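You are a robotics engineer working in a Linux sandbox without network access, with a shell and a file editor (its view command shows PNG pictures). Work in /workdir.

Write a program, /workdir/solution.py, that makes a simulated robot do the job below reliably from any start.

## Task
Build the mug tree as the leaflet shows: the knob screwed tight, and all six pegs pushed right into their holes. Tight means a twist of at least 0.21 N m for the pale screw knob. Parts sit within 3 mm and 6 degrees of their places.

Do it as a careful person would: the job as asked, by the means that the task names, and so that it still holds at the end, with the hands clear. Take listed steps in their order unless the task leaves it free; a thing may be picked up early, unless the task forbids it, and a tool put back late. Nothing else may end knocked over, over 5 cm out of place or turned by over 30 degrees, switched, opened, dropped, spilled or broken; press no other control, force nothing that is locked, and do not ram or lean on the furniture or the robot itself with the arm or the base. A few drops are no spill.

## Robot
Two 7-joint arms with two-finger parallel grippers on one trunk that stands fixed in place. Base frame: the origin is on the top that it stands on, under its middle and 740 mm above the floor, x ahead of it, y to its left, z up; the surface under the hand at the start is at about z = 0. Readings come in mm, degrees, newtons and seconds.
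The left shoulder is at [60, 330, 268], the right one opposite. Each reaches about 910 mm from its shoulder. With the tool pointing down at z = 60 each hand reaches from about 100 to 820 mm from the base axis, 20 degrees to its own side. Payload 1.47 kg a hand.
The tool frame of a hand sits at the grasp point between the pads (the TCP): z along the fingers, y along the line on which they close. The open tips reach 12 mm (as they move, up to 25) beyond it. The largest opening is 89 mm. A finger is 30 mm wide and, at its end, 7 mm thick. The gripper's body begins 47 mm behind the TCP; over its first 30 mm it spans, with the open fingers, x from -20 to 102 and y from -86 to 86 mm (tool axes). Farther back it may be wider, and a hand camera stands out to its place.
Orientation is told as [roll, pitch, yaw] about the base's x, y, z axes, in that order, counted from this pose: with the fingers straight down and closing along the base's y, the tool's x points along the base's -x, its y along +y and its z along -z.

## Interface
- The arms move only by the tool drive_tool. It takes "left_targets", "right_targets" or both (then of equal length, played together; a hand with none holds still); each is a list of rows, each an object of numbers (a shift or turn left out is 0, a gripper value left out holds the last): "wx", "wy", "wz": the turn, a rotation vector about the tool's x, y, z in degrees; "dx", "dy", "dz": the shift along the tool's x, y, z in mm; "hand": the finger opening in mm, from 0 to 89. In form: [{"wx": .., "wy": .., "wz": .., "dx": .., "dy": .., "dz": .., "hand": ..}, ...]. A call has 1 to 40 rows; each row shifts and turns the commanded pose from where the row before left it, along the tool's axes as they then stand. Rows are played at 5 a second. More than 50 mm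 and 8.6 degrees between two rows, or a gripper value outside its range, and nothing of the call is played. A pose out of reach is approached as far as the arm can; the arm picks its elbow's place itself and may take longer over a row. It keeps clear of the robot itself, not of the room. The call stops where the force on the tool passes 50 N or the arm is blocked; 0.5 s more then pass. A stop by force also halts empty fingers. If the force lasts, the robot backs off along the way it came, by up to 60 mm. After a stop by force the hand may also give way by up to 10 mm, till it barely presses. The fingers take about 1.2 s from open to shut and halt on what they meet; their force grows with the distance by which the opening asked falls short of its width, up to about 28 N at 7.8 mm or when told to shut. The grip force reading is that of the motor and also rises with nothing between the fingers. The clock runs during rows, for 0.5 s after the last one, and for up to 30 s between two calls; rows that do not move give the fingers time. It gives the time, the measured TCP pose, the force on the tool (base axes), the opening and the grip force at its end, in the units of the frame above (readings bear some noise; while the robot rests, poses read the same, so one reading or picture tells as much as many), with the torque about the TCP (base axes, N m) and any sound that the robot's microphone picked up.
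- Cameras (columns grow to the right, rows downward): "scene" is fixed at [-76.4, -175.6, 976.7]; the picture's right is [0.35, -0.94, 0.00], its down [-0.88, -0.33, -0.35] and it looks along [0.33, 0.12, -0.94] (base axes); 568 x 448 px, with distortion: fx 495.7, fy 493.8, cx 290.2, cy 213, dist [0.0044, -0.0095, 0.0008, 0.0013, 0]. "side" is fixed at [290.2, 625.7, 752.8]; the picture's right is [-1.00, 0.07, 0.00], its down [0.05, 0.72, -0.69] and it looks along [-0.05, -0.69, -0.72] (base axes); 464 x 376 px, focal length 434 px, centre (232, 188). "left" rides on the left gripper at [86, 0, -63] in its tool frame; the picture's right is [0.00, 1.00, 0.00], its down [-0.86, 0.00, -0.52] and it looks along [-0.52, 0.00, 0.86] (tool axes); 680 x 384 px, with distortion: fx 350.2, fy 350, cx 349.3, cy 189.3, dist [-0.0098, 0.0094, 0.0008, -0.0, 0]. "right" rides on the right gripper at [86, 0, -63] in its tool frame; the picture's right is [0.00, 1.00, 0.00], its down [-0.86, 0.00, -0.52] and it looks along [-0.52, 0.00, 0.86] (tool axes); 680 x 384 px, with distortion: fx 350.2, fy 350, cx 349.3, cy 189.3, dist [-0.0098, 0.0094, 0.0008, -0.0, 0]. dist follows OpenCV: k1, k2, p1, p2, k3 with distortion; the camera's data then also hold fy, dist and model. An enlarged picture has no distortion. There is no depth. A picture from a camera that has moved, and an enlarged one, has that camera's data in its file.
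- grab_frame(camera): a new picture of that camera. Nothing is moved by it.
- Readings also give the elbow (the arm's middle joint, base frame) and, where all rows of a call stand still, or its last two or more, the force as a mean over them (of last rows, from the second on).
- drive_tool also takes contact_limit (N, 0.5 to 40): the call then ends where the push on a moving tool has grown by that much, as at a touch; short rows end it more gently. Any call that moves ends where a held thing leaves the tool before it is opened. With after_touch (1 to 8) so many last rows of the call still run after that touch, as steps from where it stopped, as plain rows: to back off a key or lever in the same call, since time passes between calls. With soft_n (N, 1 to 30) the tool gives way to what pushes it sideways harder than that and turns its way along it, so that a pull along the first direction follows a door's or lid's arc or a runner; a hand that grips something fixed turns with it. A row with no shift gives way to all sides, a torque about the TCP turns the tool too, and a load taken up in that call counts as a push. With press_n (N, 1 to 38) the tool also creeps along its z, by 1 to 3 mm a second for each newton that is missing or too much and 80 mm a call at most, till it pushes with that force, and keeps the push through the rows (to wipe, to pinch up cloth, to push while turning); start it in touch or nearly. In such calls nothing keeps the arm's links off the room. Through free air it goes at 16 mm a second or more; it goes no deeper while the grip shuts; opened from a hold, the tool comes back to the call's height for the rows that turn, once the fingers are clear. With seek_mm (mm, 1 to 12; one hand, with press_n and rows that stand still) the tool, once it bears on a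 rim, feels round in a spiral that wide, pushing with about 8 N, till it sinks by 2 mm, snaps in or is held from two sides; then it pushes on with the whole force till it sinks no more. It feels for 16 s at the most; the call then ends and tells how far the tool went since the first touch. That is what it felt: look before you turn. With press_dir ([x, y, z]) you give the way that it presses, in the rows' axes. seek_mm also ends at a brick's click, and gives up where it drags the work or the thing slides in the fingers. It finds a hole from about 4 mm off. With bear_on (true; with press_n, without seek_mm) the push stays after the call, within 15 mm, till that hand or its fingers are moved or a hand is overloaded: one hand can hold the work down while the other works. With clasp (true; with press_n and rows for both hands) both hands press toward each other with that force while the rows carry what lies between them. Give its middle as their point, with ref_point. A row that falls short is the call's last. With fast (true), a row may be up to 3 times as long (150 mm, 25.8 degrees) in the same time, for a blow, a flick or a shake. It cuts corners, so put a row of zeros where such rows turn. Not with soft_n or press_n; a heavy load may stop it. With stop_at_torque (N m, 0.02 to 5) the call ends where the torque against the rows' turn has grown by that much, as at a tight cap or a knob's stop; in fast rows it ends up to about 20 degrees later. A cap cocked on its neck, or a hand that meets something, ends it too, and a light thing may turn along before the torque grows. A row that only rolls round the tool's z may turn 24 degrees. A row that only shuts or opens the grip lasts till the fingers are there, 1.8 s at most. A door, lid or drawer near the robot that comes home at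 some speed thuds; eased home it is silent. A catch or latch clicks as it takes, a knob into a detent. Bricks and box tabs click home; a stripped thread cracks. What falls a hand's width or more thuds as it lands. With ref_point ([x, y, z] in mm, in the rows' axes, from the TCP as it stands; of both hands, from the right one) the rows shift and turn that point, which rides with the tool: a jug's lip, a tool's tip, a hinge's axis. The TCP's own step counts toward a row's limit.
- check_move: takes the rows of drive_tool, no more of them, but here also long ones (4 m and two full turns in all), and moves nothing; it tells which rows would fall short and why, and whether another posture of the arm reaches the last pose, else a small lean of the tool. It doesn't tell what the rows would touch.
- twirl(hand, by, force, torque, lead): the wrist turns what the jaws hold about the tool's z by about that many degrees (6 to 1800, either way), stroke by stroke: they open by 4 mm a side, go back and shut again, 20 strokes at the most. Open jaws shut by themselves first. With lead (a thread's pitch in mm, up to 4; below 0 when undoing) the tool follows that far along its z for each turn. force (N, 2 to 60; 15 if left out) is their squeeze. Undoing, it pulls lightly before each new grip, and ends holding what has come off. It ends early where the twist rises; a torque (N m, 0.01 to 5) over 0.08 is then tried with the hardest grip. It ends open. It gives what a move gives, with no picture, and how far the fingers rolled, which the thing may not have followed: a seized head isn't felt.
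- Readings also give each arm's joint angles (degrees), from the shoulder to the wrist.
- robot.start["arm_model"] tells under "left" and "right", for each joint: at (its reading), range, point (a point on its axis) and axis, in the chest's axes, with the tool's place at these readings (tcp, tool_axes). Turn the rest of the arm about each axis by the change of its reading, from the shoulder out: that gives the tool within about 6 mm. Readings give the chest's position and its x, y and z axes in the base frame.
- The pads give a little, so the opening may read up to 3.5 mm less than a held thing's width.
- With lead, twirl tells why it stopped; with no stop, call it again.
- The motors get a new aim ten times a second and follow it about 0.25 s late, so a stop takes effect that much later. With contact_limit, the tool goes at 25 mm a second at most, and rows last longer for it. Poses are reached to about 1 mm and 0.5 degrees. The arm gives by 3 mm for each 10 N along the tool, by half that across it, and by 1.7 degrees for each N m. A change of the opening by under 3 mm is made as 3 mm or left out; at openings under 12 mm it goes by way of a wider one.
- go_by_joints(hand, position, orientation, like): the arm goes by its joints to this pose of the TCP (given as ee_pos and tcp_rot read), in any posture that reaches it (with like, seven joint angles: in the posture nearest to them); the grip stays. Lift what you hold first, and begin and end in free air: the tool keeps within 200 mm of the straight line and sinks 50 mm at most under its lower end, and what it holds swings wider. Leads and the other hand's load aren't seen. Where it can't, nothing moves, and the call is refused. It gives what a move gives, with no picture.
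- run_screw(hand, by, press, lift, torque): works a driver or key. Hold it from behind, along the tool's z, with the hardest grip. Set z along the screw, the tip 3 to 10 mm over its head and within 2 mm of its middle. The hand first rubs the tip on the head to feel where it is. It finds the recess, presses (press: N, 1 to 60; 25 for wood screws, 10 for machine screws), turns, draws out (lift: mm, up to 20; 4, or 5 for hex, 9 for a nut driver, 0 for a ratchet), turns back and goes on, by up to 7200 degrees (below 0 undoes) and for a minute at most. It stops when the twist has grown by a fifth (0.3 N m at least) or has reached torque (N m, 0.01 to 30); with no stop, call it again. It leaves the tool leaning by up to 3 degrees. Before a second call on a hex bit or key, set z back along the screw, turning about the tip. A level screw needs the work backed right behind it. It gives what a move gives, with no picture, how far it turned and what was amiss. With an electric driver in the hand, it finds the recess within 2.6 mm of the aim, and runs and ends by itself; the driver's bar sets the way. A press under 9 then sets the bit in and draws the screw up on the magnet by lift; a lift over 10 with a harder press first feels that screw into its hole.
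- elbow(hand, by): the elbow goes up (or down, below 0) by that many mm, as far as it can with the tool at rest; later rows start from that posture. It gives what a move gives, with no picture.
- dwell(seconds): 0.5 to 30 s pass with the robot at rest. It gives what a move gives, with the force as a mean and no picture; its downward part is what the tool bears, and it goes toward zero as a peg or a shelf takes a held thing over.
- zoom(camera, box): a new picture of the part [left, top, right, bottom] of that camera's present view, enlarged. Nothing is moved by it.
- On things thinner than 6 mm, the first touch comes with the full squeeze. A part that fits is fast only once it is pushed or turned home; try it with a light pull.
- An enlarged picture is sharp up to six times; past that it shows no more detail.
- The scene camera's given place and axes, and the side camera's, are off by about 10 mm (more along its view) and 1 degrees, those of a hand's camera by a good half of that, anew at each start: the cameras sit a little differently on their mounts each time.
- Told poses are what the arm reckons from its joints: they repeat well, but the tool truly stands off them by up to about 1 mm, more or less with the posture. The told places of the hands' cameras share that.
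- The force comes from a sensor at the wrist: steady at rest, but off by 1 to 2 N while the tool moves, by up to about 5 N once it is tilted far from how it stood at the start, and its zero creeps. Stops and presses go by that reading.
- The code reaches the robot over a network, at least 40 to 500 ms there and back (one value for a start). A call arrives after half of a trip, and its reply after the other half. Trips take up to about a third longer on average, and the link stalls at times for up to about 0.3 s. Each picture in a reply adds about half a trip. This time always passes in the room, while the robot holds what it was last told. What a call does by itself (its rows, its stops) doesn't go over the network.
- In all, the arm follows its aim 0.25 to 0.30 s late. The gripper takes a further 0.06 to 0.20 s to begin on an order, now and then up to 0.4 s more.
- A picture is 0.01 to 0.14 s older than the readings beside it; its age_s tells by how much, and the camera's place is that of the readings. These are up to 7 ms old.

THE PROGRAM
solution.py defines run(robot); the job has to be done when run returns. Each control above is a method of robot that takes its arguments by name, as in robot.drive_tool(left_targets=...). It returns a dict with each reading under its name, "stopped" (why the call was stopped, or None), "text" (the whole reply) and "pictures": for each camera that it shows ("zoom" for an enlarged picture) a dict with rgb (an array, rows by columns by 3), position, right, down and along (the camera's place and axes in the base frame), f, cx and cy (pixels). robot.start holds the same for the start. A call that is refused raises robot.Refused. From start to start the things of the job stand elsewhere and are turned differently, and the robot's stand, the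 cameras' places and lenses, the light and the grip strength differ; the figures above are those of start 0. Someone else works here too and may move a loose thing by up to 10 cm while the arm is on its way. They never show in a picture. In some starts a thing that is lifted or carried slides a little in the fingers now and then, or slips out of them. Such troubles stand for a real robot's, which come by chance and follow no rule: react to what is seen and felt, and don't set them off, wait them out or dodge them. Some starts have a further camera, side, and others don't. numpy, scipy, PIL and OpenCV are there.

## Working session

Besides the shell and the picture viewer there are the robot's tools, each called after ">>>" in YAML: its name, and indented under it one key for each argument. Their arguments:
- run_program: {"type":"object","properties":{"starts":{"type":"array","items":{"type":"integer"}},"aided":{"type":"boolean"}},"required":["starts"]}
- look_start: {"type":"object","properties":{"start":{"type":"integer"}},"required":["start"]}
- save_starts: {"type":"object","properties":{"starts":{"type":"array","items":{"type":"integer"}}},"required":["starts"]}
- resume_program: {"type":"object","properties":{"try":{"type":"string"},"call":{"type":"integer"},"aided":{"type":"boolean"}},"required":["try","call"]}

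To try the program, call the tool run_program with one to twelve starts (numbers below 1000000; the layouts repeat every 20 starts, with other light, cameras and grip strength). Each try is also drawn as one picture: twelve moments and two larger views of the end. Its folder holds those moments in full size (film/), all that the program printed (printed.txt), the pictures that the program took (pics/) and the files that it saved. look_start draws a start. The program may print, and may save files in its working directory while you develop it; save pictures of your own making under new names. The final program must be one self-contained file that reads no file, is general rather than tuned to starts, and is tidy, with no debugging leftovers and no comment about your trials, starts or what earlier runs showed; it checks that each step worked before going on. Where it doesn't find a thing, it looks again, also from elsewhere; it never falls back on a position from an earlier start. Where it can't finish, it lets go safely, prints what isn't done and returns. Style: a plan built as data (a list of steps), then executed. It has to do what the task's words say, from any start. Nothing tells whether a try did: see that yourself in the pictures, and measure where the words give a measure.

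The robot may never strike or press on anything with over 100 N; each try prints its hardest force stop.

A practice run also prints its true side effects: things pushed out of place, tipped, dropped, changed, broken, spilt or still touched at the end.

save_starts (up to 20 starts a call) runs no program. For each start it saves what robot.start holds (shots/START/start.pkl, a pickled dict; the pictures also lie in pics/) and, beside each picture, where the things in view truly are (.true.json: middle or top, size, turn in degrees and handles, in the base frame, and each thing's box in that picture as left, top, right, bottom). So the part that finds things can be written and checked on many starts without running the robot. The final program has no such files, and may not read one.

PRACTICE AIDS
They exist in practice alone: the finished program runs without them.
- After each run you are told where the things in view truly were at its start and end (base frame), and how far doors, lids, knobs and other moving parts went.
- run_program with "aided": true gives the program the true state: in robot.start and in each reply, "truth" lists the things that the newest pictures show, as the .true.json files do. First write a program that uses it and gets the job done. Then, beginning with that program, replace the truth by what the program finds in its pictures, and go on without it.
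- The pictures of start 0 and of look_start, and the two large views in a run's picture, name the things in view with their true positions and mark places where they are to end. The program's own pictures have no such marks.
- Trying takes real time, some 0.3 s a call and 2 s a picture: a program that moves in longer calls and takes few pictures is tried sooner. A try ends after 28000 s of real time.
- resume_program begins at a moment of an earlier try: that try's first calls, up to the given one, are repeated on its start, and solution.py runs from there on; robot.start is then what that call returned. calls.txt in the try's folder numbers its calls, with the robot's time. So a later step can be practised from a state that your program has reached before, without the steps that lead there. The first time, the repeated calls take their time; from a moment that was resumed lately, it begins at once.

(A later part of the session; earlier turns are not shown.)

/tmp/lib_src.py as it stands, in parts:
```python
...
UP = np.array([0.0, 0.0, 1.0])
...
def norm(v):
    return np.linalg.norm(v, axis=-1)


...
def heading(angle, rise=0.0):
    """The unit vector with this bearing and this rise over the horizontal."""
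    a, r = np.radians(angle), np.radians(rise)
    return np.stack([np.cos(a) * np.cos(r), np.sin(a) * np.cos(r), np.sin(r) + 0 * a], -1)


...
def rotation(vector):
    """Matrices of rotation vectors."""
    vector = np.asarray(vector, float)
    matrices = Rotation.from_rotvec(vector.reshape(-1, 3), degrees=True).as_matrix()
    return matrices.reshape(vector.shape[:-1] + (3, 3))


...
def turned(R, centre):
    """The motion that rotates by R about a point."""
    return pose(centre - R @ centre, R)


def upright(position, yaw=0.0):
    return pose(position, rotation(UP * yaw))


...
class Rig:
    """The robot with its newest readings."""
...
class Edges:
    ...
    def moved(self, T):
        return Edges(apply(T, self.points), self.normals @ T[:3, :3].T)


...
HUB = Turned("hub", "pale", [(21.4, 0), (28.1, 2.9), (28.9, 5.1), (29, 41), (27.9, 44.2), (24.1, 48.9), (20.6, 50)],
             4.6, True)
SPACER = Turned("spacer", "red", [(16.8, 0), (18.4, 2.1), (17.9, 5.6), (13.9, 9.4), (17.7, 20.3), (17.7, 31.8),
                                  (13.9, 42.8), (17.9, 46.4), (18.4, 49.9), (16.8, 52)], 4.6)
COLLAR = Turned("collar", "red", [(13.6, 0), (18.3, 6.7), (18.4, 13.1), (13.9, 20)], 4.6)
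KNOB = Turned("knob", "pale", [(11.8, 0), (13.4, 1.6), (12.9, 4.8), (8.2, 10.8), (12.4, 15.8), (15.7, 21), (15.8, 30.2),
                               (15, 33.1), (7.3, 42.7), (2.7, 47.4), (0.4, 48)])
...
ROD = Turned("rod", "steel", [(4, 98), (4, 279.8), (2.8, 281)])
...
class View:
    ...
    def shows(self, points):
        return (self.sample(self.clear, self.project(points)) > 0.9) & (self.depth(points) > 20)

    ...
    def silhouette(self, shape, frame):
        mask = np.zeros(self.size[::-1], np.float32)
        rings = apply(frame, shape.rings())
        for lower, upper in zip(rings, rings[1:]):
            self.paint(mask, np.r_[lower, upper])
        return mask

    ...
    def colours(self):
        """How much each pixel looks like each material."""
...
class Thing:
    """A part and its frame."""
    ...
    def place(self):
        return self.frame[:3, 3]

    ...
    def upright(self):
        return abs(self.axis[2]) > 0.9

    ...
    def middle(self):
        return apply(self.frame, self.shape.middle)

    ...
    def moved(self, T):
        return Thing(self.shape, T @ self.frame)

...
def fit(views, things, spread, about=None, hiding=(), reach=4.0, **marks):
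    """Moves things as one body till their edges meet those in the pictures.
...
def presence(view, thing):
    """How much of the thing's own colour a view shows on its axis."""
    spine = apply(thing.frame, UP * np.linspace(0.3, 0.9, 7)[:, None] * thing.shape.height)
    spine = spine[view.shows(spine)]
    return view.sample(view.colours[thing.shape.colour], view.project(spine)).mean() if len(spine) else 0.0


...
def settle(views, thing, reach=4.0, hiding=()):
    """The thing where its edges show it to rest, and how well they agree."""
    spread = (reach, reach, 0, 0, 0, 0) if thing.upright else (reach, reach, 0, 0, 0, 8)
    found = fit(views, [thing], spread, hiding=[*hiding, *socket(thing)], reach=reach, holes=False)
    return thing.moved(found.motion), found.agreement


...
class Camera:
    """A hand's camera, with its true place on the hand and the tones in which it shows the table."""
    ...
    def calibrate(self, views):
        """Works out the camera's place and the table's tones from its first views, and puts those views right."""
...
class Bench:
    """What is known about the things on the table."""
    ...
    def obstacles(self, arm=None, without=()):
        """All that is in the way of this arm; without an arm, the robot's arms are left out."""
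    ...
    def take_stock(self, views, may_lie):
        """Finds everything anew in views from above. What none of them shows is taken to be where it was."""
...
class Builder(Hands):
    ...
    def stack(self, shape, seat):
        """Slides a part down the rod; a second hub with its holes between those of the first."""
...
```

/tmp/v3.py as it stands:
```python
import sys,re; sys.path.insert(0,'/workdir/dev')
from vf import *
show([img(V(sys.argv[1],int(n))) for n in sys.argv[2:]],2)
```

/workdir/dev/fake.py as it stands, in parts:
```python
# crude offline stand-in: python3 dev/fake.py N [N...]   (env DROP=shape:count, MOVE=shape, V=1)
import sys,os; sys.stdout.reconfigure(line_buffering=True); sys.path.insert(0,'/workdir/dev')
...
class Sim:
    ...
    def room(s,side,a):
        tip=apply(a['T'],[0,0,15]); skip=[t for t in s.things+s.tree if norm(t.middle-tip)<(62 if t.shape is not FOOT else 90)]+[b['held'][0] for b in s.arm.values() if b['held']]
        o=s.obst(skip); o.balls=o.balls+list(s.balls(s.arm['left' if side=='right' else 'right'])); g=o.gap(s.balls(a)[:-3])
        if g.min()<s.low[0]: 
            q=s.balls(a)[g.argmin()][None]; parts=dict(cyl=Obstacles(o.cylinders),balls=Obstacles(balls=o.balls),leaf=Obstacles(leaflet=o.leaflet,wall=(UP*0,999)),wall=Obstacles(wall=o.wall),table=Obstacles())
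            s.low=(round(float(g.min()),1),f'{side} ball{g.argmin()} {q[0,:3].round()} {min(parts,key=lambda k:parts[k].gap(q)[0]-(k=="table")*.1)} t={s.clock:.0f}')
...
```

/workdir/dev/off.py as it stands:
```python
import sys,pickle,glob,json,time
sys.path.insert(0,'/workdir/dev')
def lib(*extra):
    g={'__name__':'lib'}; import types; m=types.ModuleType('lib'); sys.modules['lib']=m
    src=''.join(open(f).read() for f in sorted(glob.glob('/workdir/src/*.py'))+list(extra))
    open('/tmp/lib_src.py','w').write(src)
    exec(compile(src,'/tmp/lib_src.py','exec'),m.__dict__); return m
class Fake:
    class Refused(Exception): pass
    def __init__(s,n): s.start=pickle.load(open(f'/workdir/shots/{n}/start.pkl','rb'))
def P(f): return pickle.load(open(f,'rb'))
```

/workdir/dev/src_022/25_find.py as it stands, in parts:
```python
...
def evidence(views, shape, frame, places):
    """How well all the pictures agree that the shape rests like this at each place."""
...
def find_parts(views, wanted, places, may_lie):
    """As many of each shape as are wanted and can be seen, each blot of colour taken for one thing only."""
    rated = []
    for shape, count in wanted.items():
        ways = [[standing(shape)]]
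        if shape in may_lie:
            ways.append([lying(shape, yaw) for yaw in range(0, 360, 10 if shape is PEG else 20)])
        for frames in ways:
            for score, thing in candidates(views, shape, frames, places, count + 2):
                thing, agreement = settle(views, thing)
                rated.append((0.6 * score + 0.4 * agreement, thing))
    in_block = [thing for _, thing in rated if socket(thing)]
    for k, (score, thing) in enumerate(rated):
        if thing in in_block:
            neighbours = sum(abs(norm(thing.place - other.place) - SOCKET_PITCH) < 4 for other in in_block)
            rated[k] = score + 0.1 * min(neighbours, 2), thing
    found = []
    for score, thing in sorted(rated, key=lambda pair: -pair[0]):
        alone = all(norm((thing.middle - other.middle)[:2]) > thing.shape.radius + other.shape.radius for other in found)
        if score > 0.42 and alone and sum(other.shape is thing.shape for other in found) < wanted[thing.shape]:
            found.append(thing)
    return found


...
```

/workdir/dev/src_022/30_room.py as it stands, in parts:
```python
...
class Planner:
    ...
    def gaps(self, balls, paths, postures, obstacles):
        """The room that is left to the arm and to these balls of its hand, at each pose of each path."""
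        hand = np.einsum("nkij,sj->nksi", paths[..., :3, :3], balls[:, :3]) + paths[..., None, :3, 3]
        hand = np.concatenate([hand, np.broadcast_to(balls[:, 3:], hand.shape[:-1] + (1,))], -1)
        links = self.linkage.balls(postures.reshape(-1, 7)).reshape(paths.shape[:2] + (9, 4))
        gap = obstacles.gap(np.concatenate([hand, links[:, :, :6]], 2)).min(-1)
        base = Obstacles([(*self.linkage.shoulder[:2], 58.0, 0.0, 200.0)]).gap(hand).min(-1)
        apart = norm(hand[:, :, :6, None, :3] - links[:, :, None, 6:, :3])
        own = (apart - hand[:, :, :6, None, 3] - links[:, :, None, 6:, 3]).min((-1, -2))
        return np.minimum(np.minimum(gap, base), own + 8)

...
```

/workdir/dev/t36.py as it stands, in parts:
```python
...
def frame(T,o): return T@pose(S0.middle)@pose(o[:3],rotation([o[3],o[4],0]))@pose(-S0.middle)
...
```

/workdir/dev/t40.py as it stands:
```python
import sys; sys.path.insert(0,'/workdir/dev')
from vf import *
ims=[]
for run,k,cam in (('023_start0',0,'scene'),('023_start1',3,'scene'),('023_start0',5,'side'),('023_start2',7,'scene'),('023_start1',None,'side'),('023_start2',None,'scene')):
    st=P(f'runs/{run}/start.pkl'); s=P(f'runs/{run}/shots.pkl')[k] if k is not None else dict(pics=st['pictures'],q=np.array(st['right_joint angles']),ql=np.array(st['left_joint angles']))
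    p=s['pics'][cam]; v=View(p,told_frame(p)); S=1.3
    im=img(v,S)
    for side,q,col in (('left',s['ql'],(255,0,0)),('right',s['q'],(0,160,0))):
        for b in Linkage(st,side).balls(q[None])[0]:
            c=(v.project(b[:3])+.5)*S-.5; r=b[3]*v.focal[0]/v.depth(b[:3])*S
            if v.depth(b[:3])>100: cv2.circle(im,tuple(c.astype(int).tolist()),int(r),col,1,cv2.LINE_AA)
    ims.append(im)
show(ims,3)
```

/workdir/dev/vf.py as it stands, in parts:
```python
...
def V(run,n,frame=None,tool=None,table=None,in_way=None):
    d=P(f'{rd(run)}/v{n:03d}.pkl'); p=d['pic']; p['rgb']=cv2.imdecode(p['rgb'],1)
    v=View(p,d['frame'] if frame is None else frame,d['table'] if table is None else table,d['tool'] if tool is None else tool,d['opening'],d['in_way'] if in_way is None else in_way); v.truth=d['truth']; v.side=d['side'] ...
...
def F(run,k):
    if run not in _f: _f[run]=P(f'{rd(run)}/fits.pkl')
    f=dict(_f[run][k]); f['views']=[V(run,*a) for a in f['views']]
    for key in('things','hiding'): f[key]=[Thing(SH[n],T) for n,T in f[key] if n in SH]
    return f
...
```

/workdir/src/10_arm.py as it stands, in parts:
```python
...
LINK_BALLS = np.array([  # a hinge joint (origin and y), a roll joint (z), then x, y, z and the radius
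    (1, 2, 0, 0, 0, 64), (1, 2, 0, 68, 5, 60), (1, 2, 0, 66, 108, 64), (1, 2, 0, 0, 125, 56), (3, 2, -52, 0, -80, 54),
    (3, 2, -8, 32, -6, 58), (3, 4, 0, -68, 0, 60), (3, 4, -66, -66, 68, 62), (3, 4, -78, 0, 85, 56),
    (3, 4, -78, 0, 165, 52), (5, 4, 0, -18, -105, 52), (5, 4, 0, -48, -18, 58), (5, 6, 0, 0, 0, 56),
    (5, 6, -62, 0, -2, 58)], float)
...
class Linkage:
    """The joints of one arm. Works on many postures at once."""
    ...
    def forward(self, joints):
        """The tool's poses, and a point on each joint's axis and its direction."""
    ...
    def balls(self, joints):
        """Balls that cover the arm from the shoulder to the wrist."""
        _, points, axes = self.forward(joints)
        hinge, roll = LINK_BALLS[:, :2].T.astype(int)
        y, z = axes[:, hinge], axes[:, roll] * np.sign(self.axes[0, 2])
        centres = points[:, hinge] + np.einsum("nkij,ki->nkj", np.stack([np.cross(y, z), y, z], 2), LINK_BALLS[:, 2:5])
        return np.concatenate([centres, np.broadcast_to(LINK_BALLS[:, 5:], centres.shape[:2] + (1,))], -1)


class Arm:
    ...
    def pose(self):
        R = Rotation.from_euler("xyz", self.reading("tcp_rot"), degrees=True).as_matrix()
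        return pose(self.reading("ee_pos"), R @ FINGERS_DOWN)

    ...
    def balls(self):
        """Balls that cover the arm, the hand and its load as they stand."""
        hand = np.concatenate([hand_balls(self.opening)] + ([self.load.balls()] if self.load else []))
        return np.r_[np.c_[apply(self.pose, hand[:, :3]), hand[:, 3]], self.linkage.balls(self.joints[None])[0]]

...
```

View /workdir/dev/m.png

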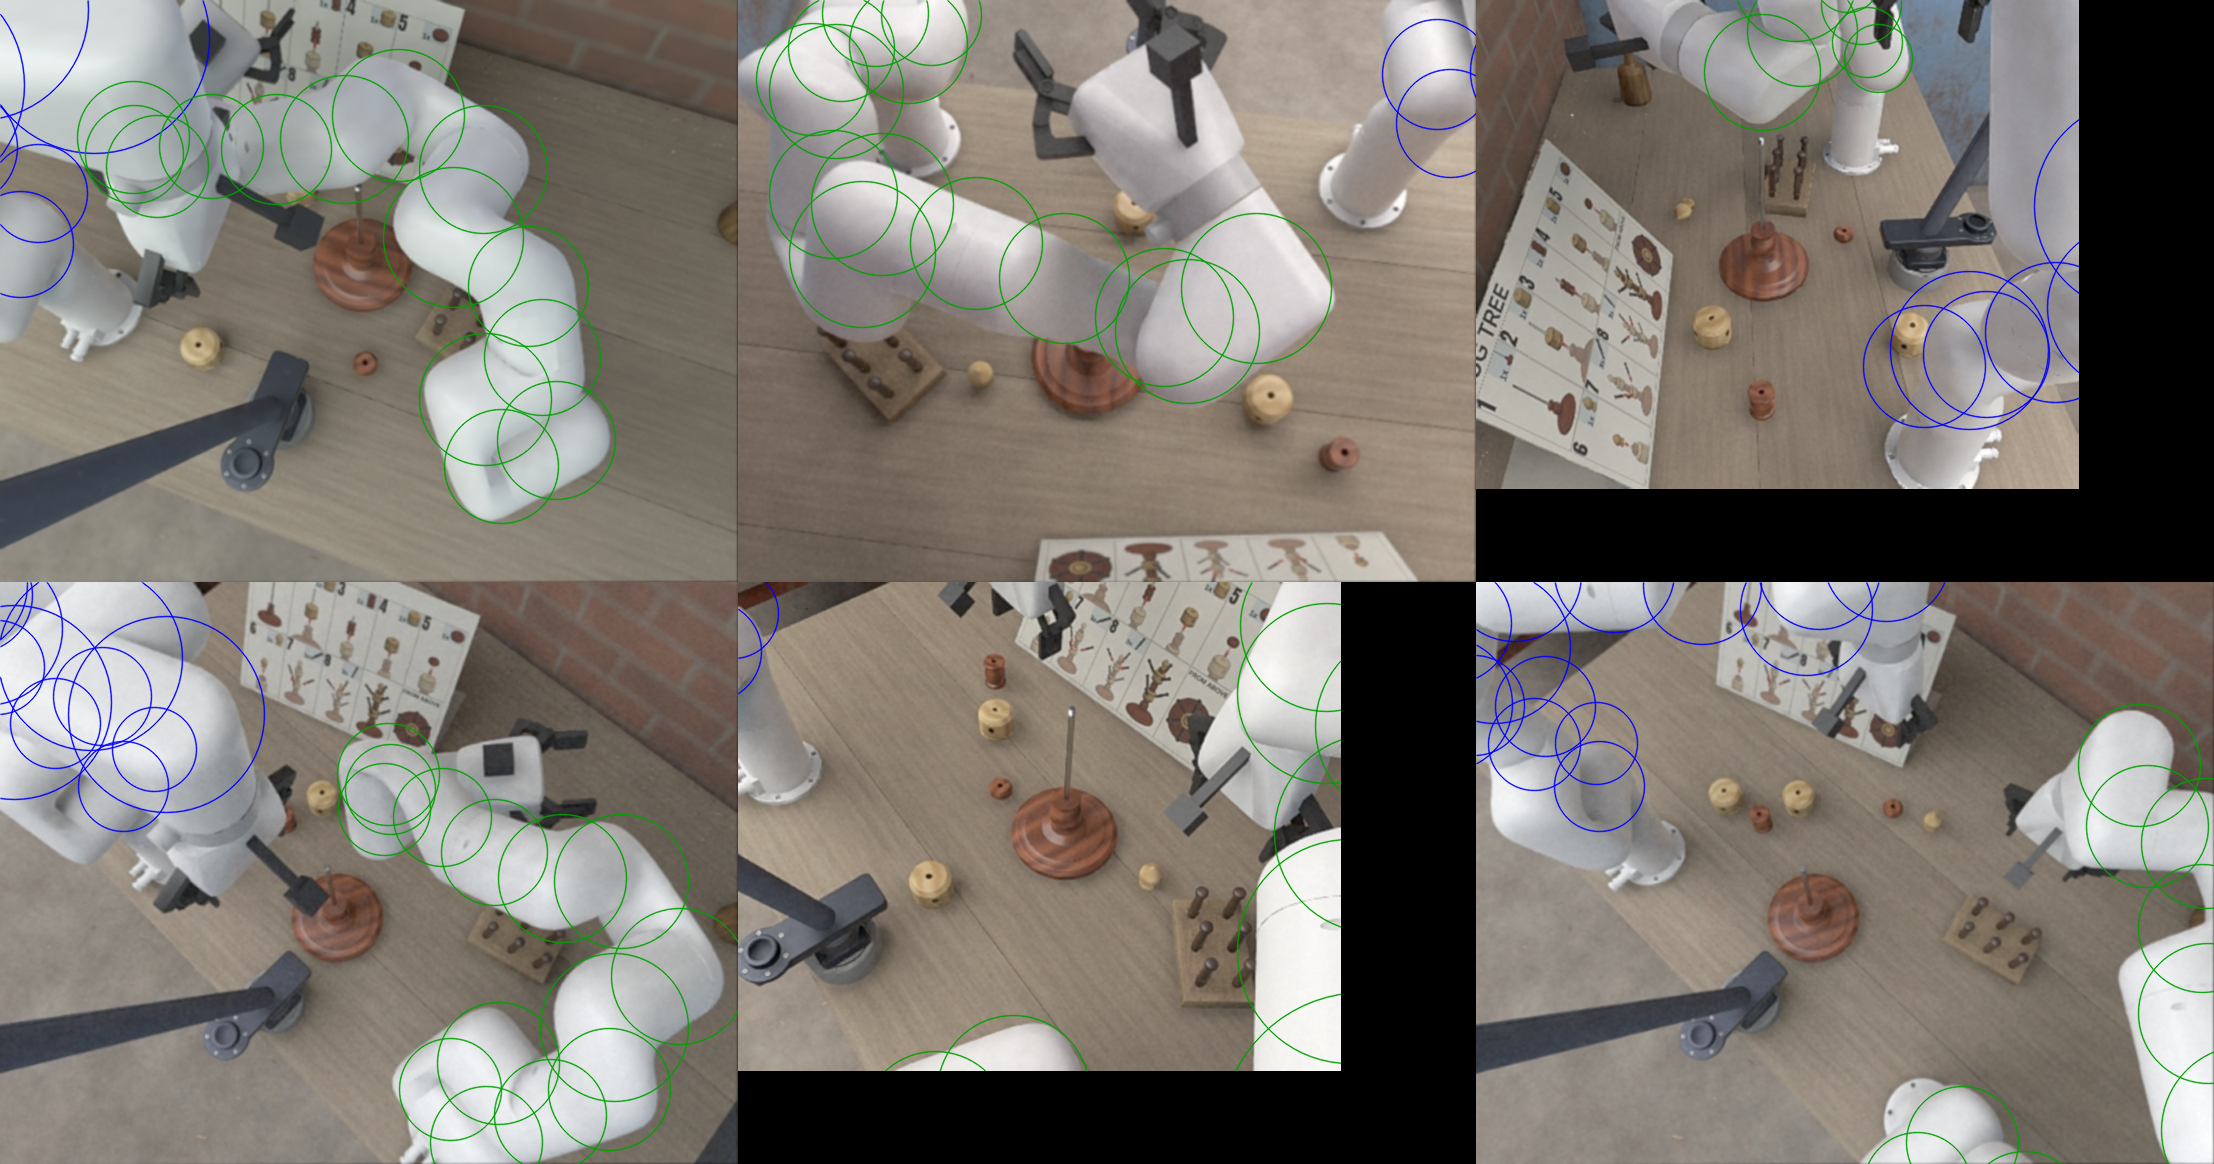

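```bash
cd /workdir; python3 - <<'E'
import sys; sys.path.insert(0,'dev'); from ed import *
f='src/10_arm.py'
sub(f,'''        """Balls that cover the arm from the shoulder to the wrist."""
        _, points, axes = self.forward(joints)
        hinge, roll = LINK_BALLS[:, :2].T.astype(int)
        y, z = axes[:, hinge], axes[:, roll] * np.sign(self.axes[0, 2])
''','''        """Balls that cover the arm from the shoulder to the wrist. The left arm is the right one's mirror image."""
        _, points, axes = self.forward(joints)
        hinge, roll = LINK_BALLS[:, :2].T.astype(int)
        y, z = (axes[:, joint] * np.sign(self.axes[0, 2]) for joint in (hinge, roll))
''')
sub(f,'''np.stack([np.cross(y, z), y, z], 2), LINK_BALLS[:, 2:5])''','''frames, LINK_BALLS[:, 2:5])''')
sub(f,'''        centres = points[:, hinge] + np.einsum("nkij''','''        frames = np.stack([np.cross(axes[:, hinge], z), y, z], 2)
        centres = points[:, hinge] + np.einsum("nkij''')
f='src/30_room.py'
sub(f,'''.reshape(paths.shape[:2] + (9, 4))
        gap = obstacles.gap(np.concatenate([hand, links[:, :, :6]], 2)).min(-1)''','''.reshape(paths.shape[:2] + (-1, 4))
        gap = obstacles.gap(np.concatenate([hand, links[:, :, 1:]], 2)).min(-1)''')
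sub(f,'''links[:, :, None, 6:, :3])''','''links[:, :, None, :6, :3])''')
sub(f,'''links[:, :, None, 6:, 3])''','''links[:, :, None, :6, 3])''')
sub('dev/fake.py','g=o.gap(s.balls(a)[:-3])','g=o.gap(s.balls(a))')
E
python3 dev/t40.py; python3 - <<'E'
import sys; sys.path.insert(0,'/workdir/dev')
from vf import *
st=P('/workdir/runs/022_start86/start.pkl'); Lk=Linkage(st,'right')
b=Lk.balls(np.array([[38,63,40,75,-78,114,150.]]))[0]; print(norm(b[:,:3]-[364,-110,281])-b[:,3])
E
```

```text
[311.34 319.49 228.08 211.45 149.27 110.26  28.26  -2.99  67.31 102.84 158.02 232.13 242.52 286.45]
```

View /workdir/dev/m.png

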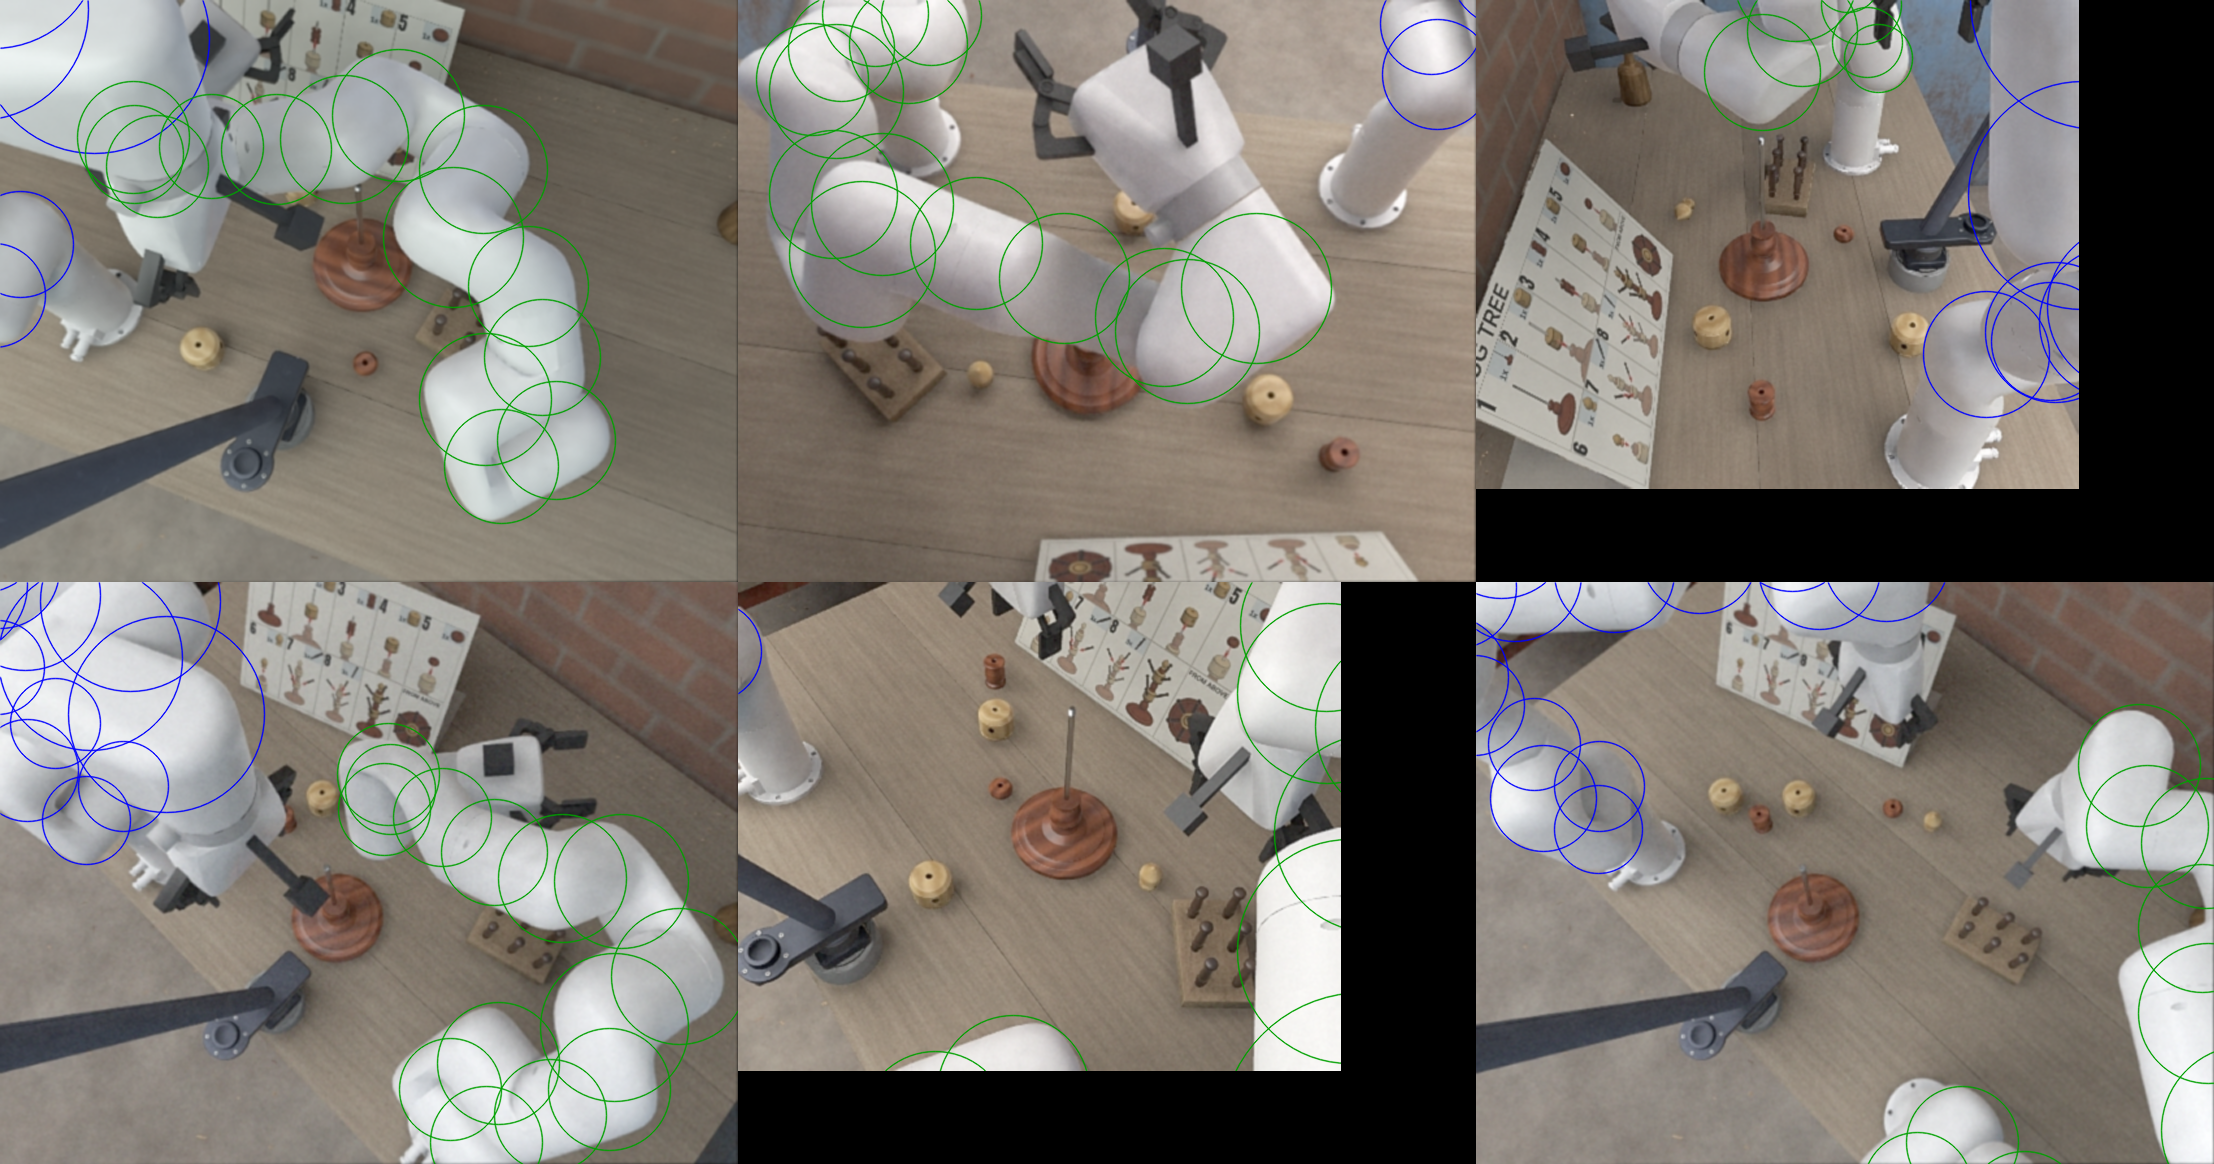

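```bash
cd /workdir; cat > dev/t43.py <<'E'
import sys,re; sys.path.insert(0,'/workdir/dev')
from vf import *
def pres2(view,thing,hiding=()):
    mask=view.silhouette(thing.shape,thing.frame)*view.clear
    for o in hiding:
        if norm(o.middle-view.eye)<norm(thing.middle-view.eye) and o.shape is not ROD: mask*=1-view.silhouette(o.shape,o.frame)
    return float((mask*view.colours[thing.shape.colour]).sum()/(mask.sum()+50))
rows=[]
for run in sorted(glob.glob('runs/02[0-2]*')):
    run=os.path.basename(run)
    if not os.path.exists(f'runs/{run}/fits.pkl'): continue
    for l in open(f'runs/{run}/log.txt'):
        m=re.search(r'fit#(\d+) (\S+) v.* ag([\d.]+) n(\d+)',l)
        if not m: continue
        who=m[2]
        kind='seat' if who.endswith('stack') else 'peg' if who.endswith('measure_seated_peg') else 'confirm' if 'confirm' in who else None
        if not kind: continue
        try: f=F(run,int(m[1]))
        except Exception as e: continue
        v=f['views'][0]; th=f['things'][0].moved(f['motion'])
        d=min([norm(np.array(t['centre'])-th.middle) for t in v.truth if t['name'].endswith(th.shape.name)]+[999])
        rows.append((kind,th.shape.name,run,int(m[1]),float(m[3]),int(m[4]),presence(v,th),pres2(v,th,f['hiding']),d))
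pickle.dump(rows,open('/tmp/pres.pkl','wb'))
for key in sorted({r[:2] for r in rows}):
    R=[r for r in rows if r[:2]==key and r[-1]<8]; A=np.array([r[4:8] for r in R]); print(key,len(R),'min ag,n,p1,p2',A.min(0),'5%',np.percentile(A,5,axis=0),'min sum',(A[:,0]+A[:,3]).min())
    for r in sorted(R,key=lambda r:r[4]+r[7])[:2]: print('     ',r[2:4],np.array(r[4:]))
print('not there:')
for r in rows:
    if r[-1]>=8: print(r[:4],np.array(r[4:]))
E
python3 dev/t43.py
```

```text
('confirm', 'collar') 26 min ag,n,p1,p2 [ 0.85 92.    0.29  0.57] 5% [  0.9  109.     0.42   0.63] min sum 1.5525224614143371
      ('022_start87', 49) [  0.98 123.     0.37   0.57   0.46]
      ('022_start89', 39) [  0.98 122.     0.29   0.58   0.63]
('confirm', 'hub') 76 min ag,n,p1,p2 [ 0.64 72.    0.    0.36] 5% [ 0.79 75.    0.17  0.37] min sum 1.2188077449798584
      ('020_start44', 2) [  0.8  151.     0.43   0.42   0.89]
      ('022_start89', 18) [ 0.8  82.    0.68  0.46  1.1 ]
('confirm', 'knob') 42 min ag,n,p1,p2 [ 0.73 87.    0.42  0.42] 5% [ 0.91 88.    0.56  0.55] min sum 1.386763722896576
      ('022_start99', 45) [ 0.97 96.    0.42  0.42  0.71]
      ('022_start94', 56) [ 0.98 87.    0.45  0.52  0.95]
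('confirm', 'peg') 125 min ag,n,p1,p2 [ 0.69 16.    0.43  0.67] 5% [ 0.8  74.    0.79  0.72] min sum 1.4624475860595703
      ('021_start73', 124) [  0.69 105.     1.     0.77   0.99]
      ('021_start71', 133) [  0.82 102.     0.98   0.68   2.65]
('confirm', 'spacer') 29 min ag,n,p1,p2 [ 0.79 98.    0.8   0.89] 5% [  0.84 111.2    0.89   0.89] min sum 1.7707321429252625
      ('020_start53', 19) [ 0.79 98.    0.99  0.98  2.46]
      ('021_start71', 13) [  0.84 119.     1.     0.94   2.73]
('peg', 'peg') 58 min ag,n,p1,p2 [ 0.82 93.    0.2   0.59] 5% [ 0.95 98.    0.8   0.69] min sum 1.5233481001853941
      ('021_start60', 261) [  0.82 106.     0.87   0.7    1.75]
      ('022_start87', 119) [  0.99 100.     0.2    0.59   0.73]
('seat', 'collar') 12 min ag,n,p1,p2 [ 0.87 85.    0.25  0.56] 5% [ 0.89 85.    0.34  0.72] min sum 1.430866117477417
      ('022_start89', 45) [ 0.87 95.    0.25  0.56  1.35]
      ('022_start99', 43) [ 0.91 86.    0.42  0.9   1.6 ]
('seat', 'hub') 27 min ag,n,p1,p2 [  0.94 110.     0.61   0.53] 5% [  0.96 115.7    0.64   0.58] min sum 1.5154367589950561
      ('022_start96', 26) [  0.99 127.     0.84   0.53   0.91]
      ('022_start86', 6) [  0.98 126.     0.69   0.58   0.44]
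('seat', 'spacer') 14 min ag,n,p1,p2 [  0.93 123.     0.99   0.87] 5% [  0.93 123.     0.99   0.87] min sum 1.795780830383301
      ('021_start73', 20) [  0.93 123.     1.     0.87   1.11]
      ('021_start71', 17) [  0.96 157.     1.     0.89   1.34]
not there:
('confirm', 'peg', '021_start60', 370) [  0.05 103.     0.     0.05  61.46]
('confirm', 'peg', '021_start71', 268) [  0.11 104.     0.11   0.03  69.81]
('confirm', 'peg', '021_start71', 327) [  0.   100.     0.     0.04  62.83]
('confirm', 'knob', '022_start86', 52) [ 0.11 92.    0.01  0.01 45.09]
('confirm', 'spacer', '022_start97', 12) [  0.11 156.     0.     0.    77.46]
```

```bash
cd /workdir; cat > dev/t44.py <<'E'
import sys,re; sys.path.insert(0,'/workdir/dev')
from vf import *
exec(open('dev/t43.py').read().split('rows=[]')[0].split('from vf import *')[1])
rows=P('/tmp/pres.pkl'); rng=np.random.default_rng(0); out=[]
for kind,name,run,k,*_ in rows:
    if rng.random()<.5: continue
    f=F(run,k); v=f['views'][0]; th=f['things'][0].moved(f['motion'])
    if kind=='confirm':
        for _ in range(2):
            t=th.moved(pose(heading(rng.uniform(0,360))*rng.uniform(20,70)))
            if not v.shows(t.middle): continue
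            s,ag=settle([v],t,9,f['hiding']); d=min([norm(np.array(x['centre'])-s.middle) for x in v.truth if x['name'].endswith(name)]+[999])
            if d>8: out.append((kind,name,ag,pres2(v,s,f['hiding']),presence(v,s),run,k))
    elif kind=='seat':
        nxt={98:(SPACER,148),148:(HUB,200),200:(COLLAR,250)}.get(int(round(f['things'][0].place[2])))
        if nxt:
            t=Thing(nxt[0],upright(th.place*[1,1,0]+UP*nxt[1])); r=fit([v],[t],(2,2,2,0,0,0),None,f['hiding']+[th],3,holes=False)
            out.append((kind,nxt[0].name,r.agreement,pres2(v,t),presence(v,t),run,k))
    else:
        hub=[h for h in f['hiding'] if h.shape is HUB][0]
        for a in (-60,60,-25,25):
            t=th.moved(turned(rotation(UP*a),hub.place))
            if not v.shows(t.middle): continue
            r=fit([v],[t],(1,1,5,2,2,0),t.frame,f['hiding'],9,holes=False); t=t.moved(r.motion)
            out.append((kind,name,r.agreement,pres2(v,t,f['hiding']),presence(v,t),run,k))
for key in sorted({r[:2] for r in out}):
    R=[r for r in out if r[:2]==key]; print(key,len(R),[(round(r[2],2),round(r[3],2)) for r in sorted(R,key=lambda r:-r[2]-r[3])[:6]])
E
python3 dev/t44.py
```

```text
('confirm', 'collar') 21 [(0.36, 0.15), (0.38, 0.06), (0.32, 0.07), (0.24, 0.12), (0.34, 0.0), (0.33, 0.01)]
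('confirm', 'hub') 64 [(0.86, 0.51), (0.54, 0.77), (0.59, 0.71), (0.39, 0.79), (0.36, 0.79), (0.66, 0.39)]
('confirm', 'knob') 45 [(0.43, 0.75), (0.77, 0.34), (0.65, 0.39), (0.47, 0.36), (0.43, 0.37), (0.56, 0.19)]
('confirm', 'peg') 115 [(0.87, 0.98), (0.81, 0.98), (0.9, 0.85), (0.77, 0.97), (0.75, 0.99), (0.84, 0.83)]
('confirm', 'spacer') 27 [(0.88, 0.96), (0.56, 0.84), (0.85, 0.35), (0.39, 0.68), (0.41, 0.65), (0.64, 0.26)]
('peg', 'peg') 120 [(0.76, 0.88), (0.79, 0.82), (0.74, 0.82), (0.73, 0.79), (0.58, 0.78), (0.65, 0.64)]
('seat', 'collar') 7 [(0.65, 0.5), (0.47, 0.0), (0.43, 0.01), (0.38, 0.0), (0.37, 0.0), (0.24, 0.01)]
('seat', 'hub') 7 [(0.66, 0.01), (0.59, 0.0), (0.56, 0.0), (0.49, 0.0), (0.41, 0.0), (0.35, 0.0)]
('seat', 'spacer') 8 [(0.36, 0.46), (0.6, 0.0), (0.5, 0.0), (0.37, 0.02), (0.38, 0.0), (0.29, 0.0)]
```

```bash
cd /workdir; grep -n "STOCK\|!!!!!\|=====" runs/022_start87/log.txt | cut -c1-420; grep -n "PIC" runs/022_start87/log.txt | tail -5 | cut -c1-120; grep -n "!!!!!" runs/022_start{86,96,97,99}/log.txt | cut -c1-200
```

```text
1:   0.0 ===== find the parts
21:  33.4 STOCK foot [ 335.7  284.1] [('peg', 313, 89, 56, 0), ('peg', 272, 113, 56, 0), ('peg', 247, 73, 56, 0), ('peg', 288, 48, 56, 0), ('collar', 332, 476, 10, 0), ('spacer', 452, 222, 26, 0), ('peg', 221, 31, 56, 0), ('hub', 177, 328, 25, -7), ('knob', 423, 161, 24, 0), ('peg', 693, -599, 56, 0), ('hub', 237, 513, 25, 16), ('mallet', 598, -236, 122, 0)] leaflet (array([ 500.,  530.]), np.float64(5.0)) wall (arra
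22:  33.4 ===== lower hub onto the rod
58:  83.3 ===== long spacer onto the rod
91: 130.6 ===== upper hub onto the rod, its holes between the lower ones
98: 137.1 !!!!! NoWay the left arm finds no way
172: 199.9 ===== short collar onto the rod
204: 242.8 ===== knob onto its thread
239: 307.4 ===== knob tight
267: 397.9 ===== lower peg 1
281: 429.3 !!!!! Trouble the right arm fell short
285: 436.2 !!!!! Trouble the right arm fell short
300: 457.0 !!!!! Misjudged the peg rests otherwise than it seemed
302: 477.8 !!!!! Trouble the right arm fell short
353: 538.2 ===== lower peg 2
402: 602.6 ===== lower peg 3
451: 664.7 ===== upper peg 1
489: 708.9 ===== upper peg 2
538: 767.8 ===== upper peg 3
552: 796.1 !!!!! NoWay the peg is out of reach
557: 808.7 !!!!! NoWay the right arm finds no way
569: 822.7 !!!!! NoWay the peg is out of reach
574: 834.1 !!!!! NoWay the right arm finds no way
586: 848.0 !!!!! NoWay the peg is out of reach
591: 859.5 !!!!! NoWay the right arm finds no way
603: 873.9 !!!!! NoWay the peg is out of reach
608: 887.0 !!!!! NoWay the right arm finds no way
620: 901.0 !!!!! NoWay the peg is out of reach
625: 914.0 !!!!! NoWay the right arm finds no way
637: 928.1 !!!!! NoWay the peg is out of reach
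642: 939.6 !!!!! NoWay the right arm finds no way
643: 939.6 ===== hands clear
598: 869.3 PIC 92 left turn_tree>over_knob>look [('foot',342,283,141,-127,0),('hub',342,283,123,24,0),('peg',348,331,245
610: 890.7 PIC 93 left reach_for_knob>over_knob>look [('foot',342,283,141,-127,0),('hub',342,283,123,24,0),('peg',348,33
615: 896.6 PIC 94 left turn_tree>over_knob>look [('foot',342,283,141,-127,0),('hub',342,283,123,24,0),('peg',348,331,245
627: 917.7 PIC 95 left reach_for_knob>over_knob>look [('foot',342,283,141,-127,0),('hub',342,283,123,24,0),('peg',348,33
632: 923.5 PIC 96 left turn_tree>over_knob>look [('foot',342,283,141,-127,0),('hub',342,283,123,24,0),('peg',348,331,245
runs/022_start86/log.txt:207: 275.5 !!!!! Lost the knob is not where it was
runs/022_start86/log.txt:616: 894.3 !!!!! Misjudged the peg and its hole are far out of line
runs/022_start97/log.txt:67:  84.1 !!!!! Lost the spacer is not where it was
runs/022_start99/log.txt:508: 669.9 !!!!! Trouble the peg does not go into its hole
```

```bash
cd /workdir; cat > dev/t45.py <<'E'
# replay the first survey of logged runs: python3 dev/t45.py RUN...
import sys,re; sys.path.insert(0,'/workdir/dev')
from vf import *
class R:
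    def __init__(s,run): s.start=P(f'runs/{run}/start.pkl')
def survey_views(run):
    ns=[]
    for l in open(f'runs/{run}/log.txt'):
        if 'STOCK' in l: break
        m=re.search(r'PIC (\d+) ',l)
        if m: ns.append(int(m[1]))
    rig=Rig(R(run)); views=[V(run,n) for n in ns]
    for arm in rig.arms:
        Camera(arm).calibrate([v for v in views if v.side==arm.side])
    return rig,views
if __name__=='__main__':
  for run in sys.argv[1:]:
    rig,views=survey_views(run); b=Bench(rig); w0,l0=b.wall,b.leaflet; t0=time.time(); b.take_stock(views,(KNOB,))
    truth={(t['name'],*t['centre']):t for v in views for t in v.truth}.values()
    errs=[min([(round(norm(np.array(t['centre'])-th.middle),1)) for t in truth if t['name'].endswith(th.shape.name)]+[999]) for th in b.loose]
    print(run,len(b.loose),'worst',max(errs),[(th.shape.name,th.middle.round()) for th,e in zip(b.loose,errs) if e>6],'%.1fs'%(time.time()-t0))
E
cp src/25_find.py /tmp/25.bak; sed -i 's/^    found = \[\]\n    for score, thing in sorted/XX/' src/25_find.py; python3 - <<'E'
import sys; sys.path.insert(0,'dev'); from ed import *
sub('src/25_find.py','''    found = []
    for score, thing in sorted(''','''    found = []
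    for s_, t_ in sorted(rated, key=lambda pair: -pair[0]): print('     %.2f' % s_, t_.shape.name, t_.middle.round(), t_.upright, np.round(evidence(views, t_.shape, pose(0, t_.frame[:3, :3]), t_.place[None]), 2).ravel(), '%.2f' % settle(views, t_)[1])
    for score, thing in sorted(''')
E
python3 dev/t45.py 022_start87; cp /tmp/25.bak src/25_find.py; python3 /tmp/v3.py 022_start87 1 2 3 4 5 6
```

```text
     0.88 peg [313.  89.  56.] True [0.63 3.  ] 0.71
     0.87 peg [272. 113.  56.] True [0.61 3.  ] 0.73
     0.86 peg [247.  73.  56.] True [0.66 3.  ] 0.75
     0.82 peg [288.  48.  56.] True [0.58 3.  ] 0.71
     0.80 collar [332. 476.  10.] True [0.81 3.  ] 0.75
     0.78 spacer [452. 222.  26.] True [0.85 3.  ] 0.77
     0.74 peg [221.  31.  56.] True [0.61 3.  ] 0.64
     0.67 hub [177. 328.  25.] True [0.6  1.68] 0.78
     0.65 knob [423. 161.  24.] True [0.64 3.  ] 0.59
     0.61 collar [450. 222.  10.] True [0.57 3.  ] 0.68
     0.59 peg [ 693. -599.   56.] True [0.49 1.  ] 0.74
     0.56 hub [237. 513.  25.] True [0.49 2.28] 0.69
     0.52 peg [ 672. -580.   56.] True [0.45 1.  ] 0.61
     0.52 peg [ 644. -557.   56.] True [0.5 1. ] 0.55
     0.49 knob [230. 500.  16.] False [0.44 2.89] 0.58
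     0.49 knob [187. 339.  24.] True [0.34 1.74] 0.66
     0.44 spacer [ 629. -414.   26.] True [0.39 2.  ] 0.37
     0.44 knob [225. 506.  24.] True [0.3  2.54] 0.54
     0.43 spacer [332. 478.  26.] True [0.44 2.95] 0.40
     0.42 collar [ 709. -596.   10.] True [0.49 1.  ] 0.33
     0.41 knob [166. 343.  16.] False [0.36 1.1 ] 0.43
     0.40 knob [159. 320.  16.] False [0.36 1.81] 0.41
022_start87 11 worst 740.9 [('peg', array([ 693., -599.,   56.]))] 6.4s
```

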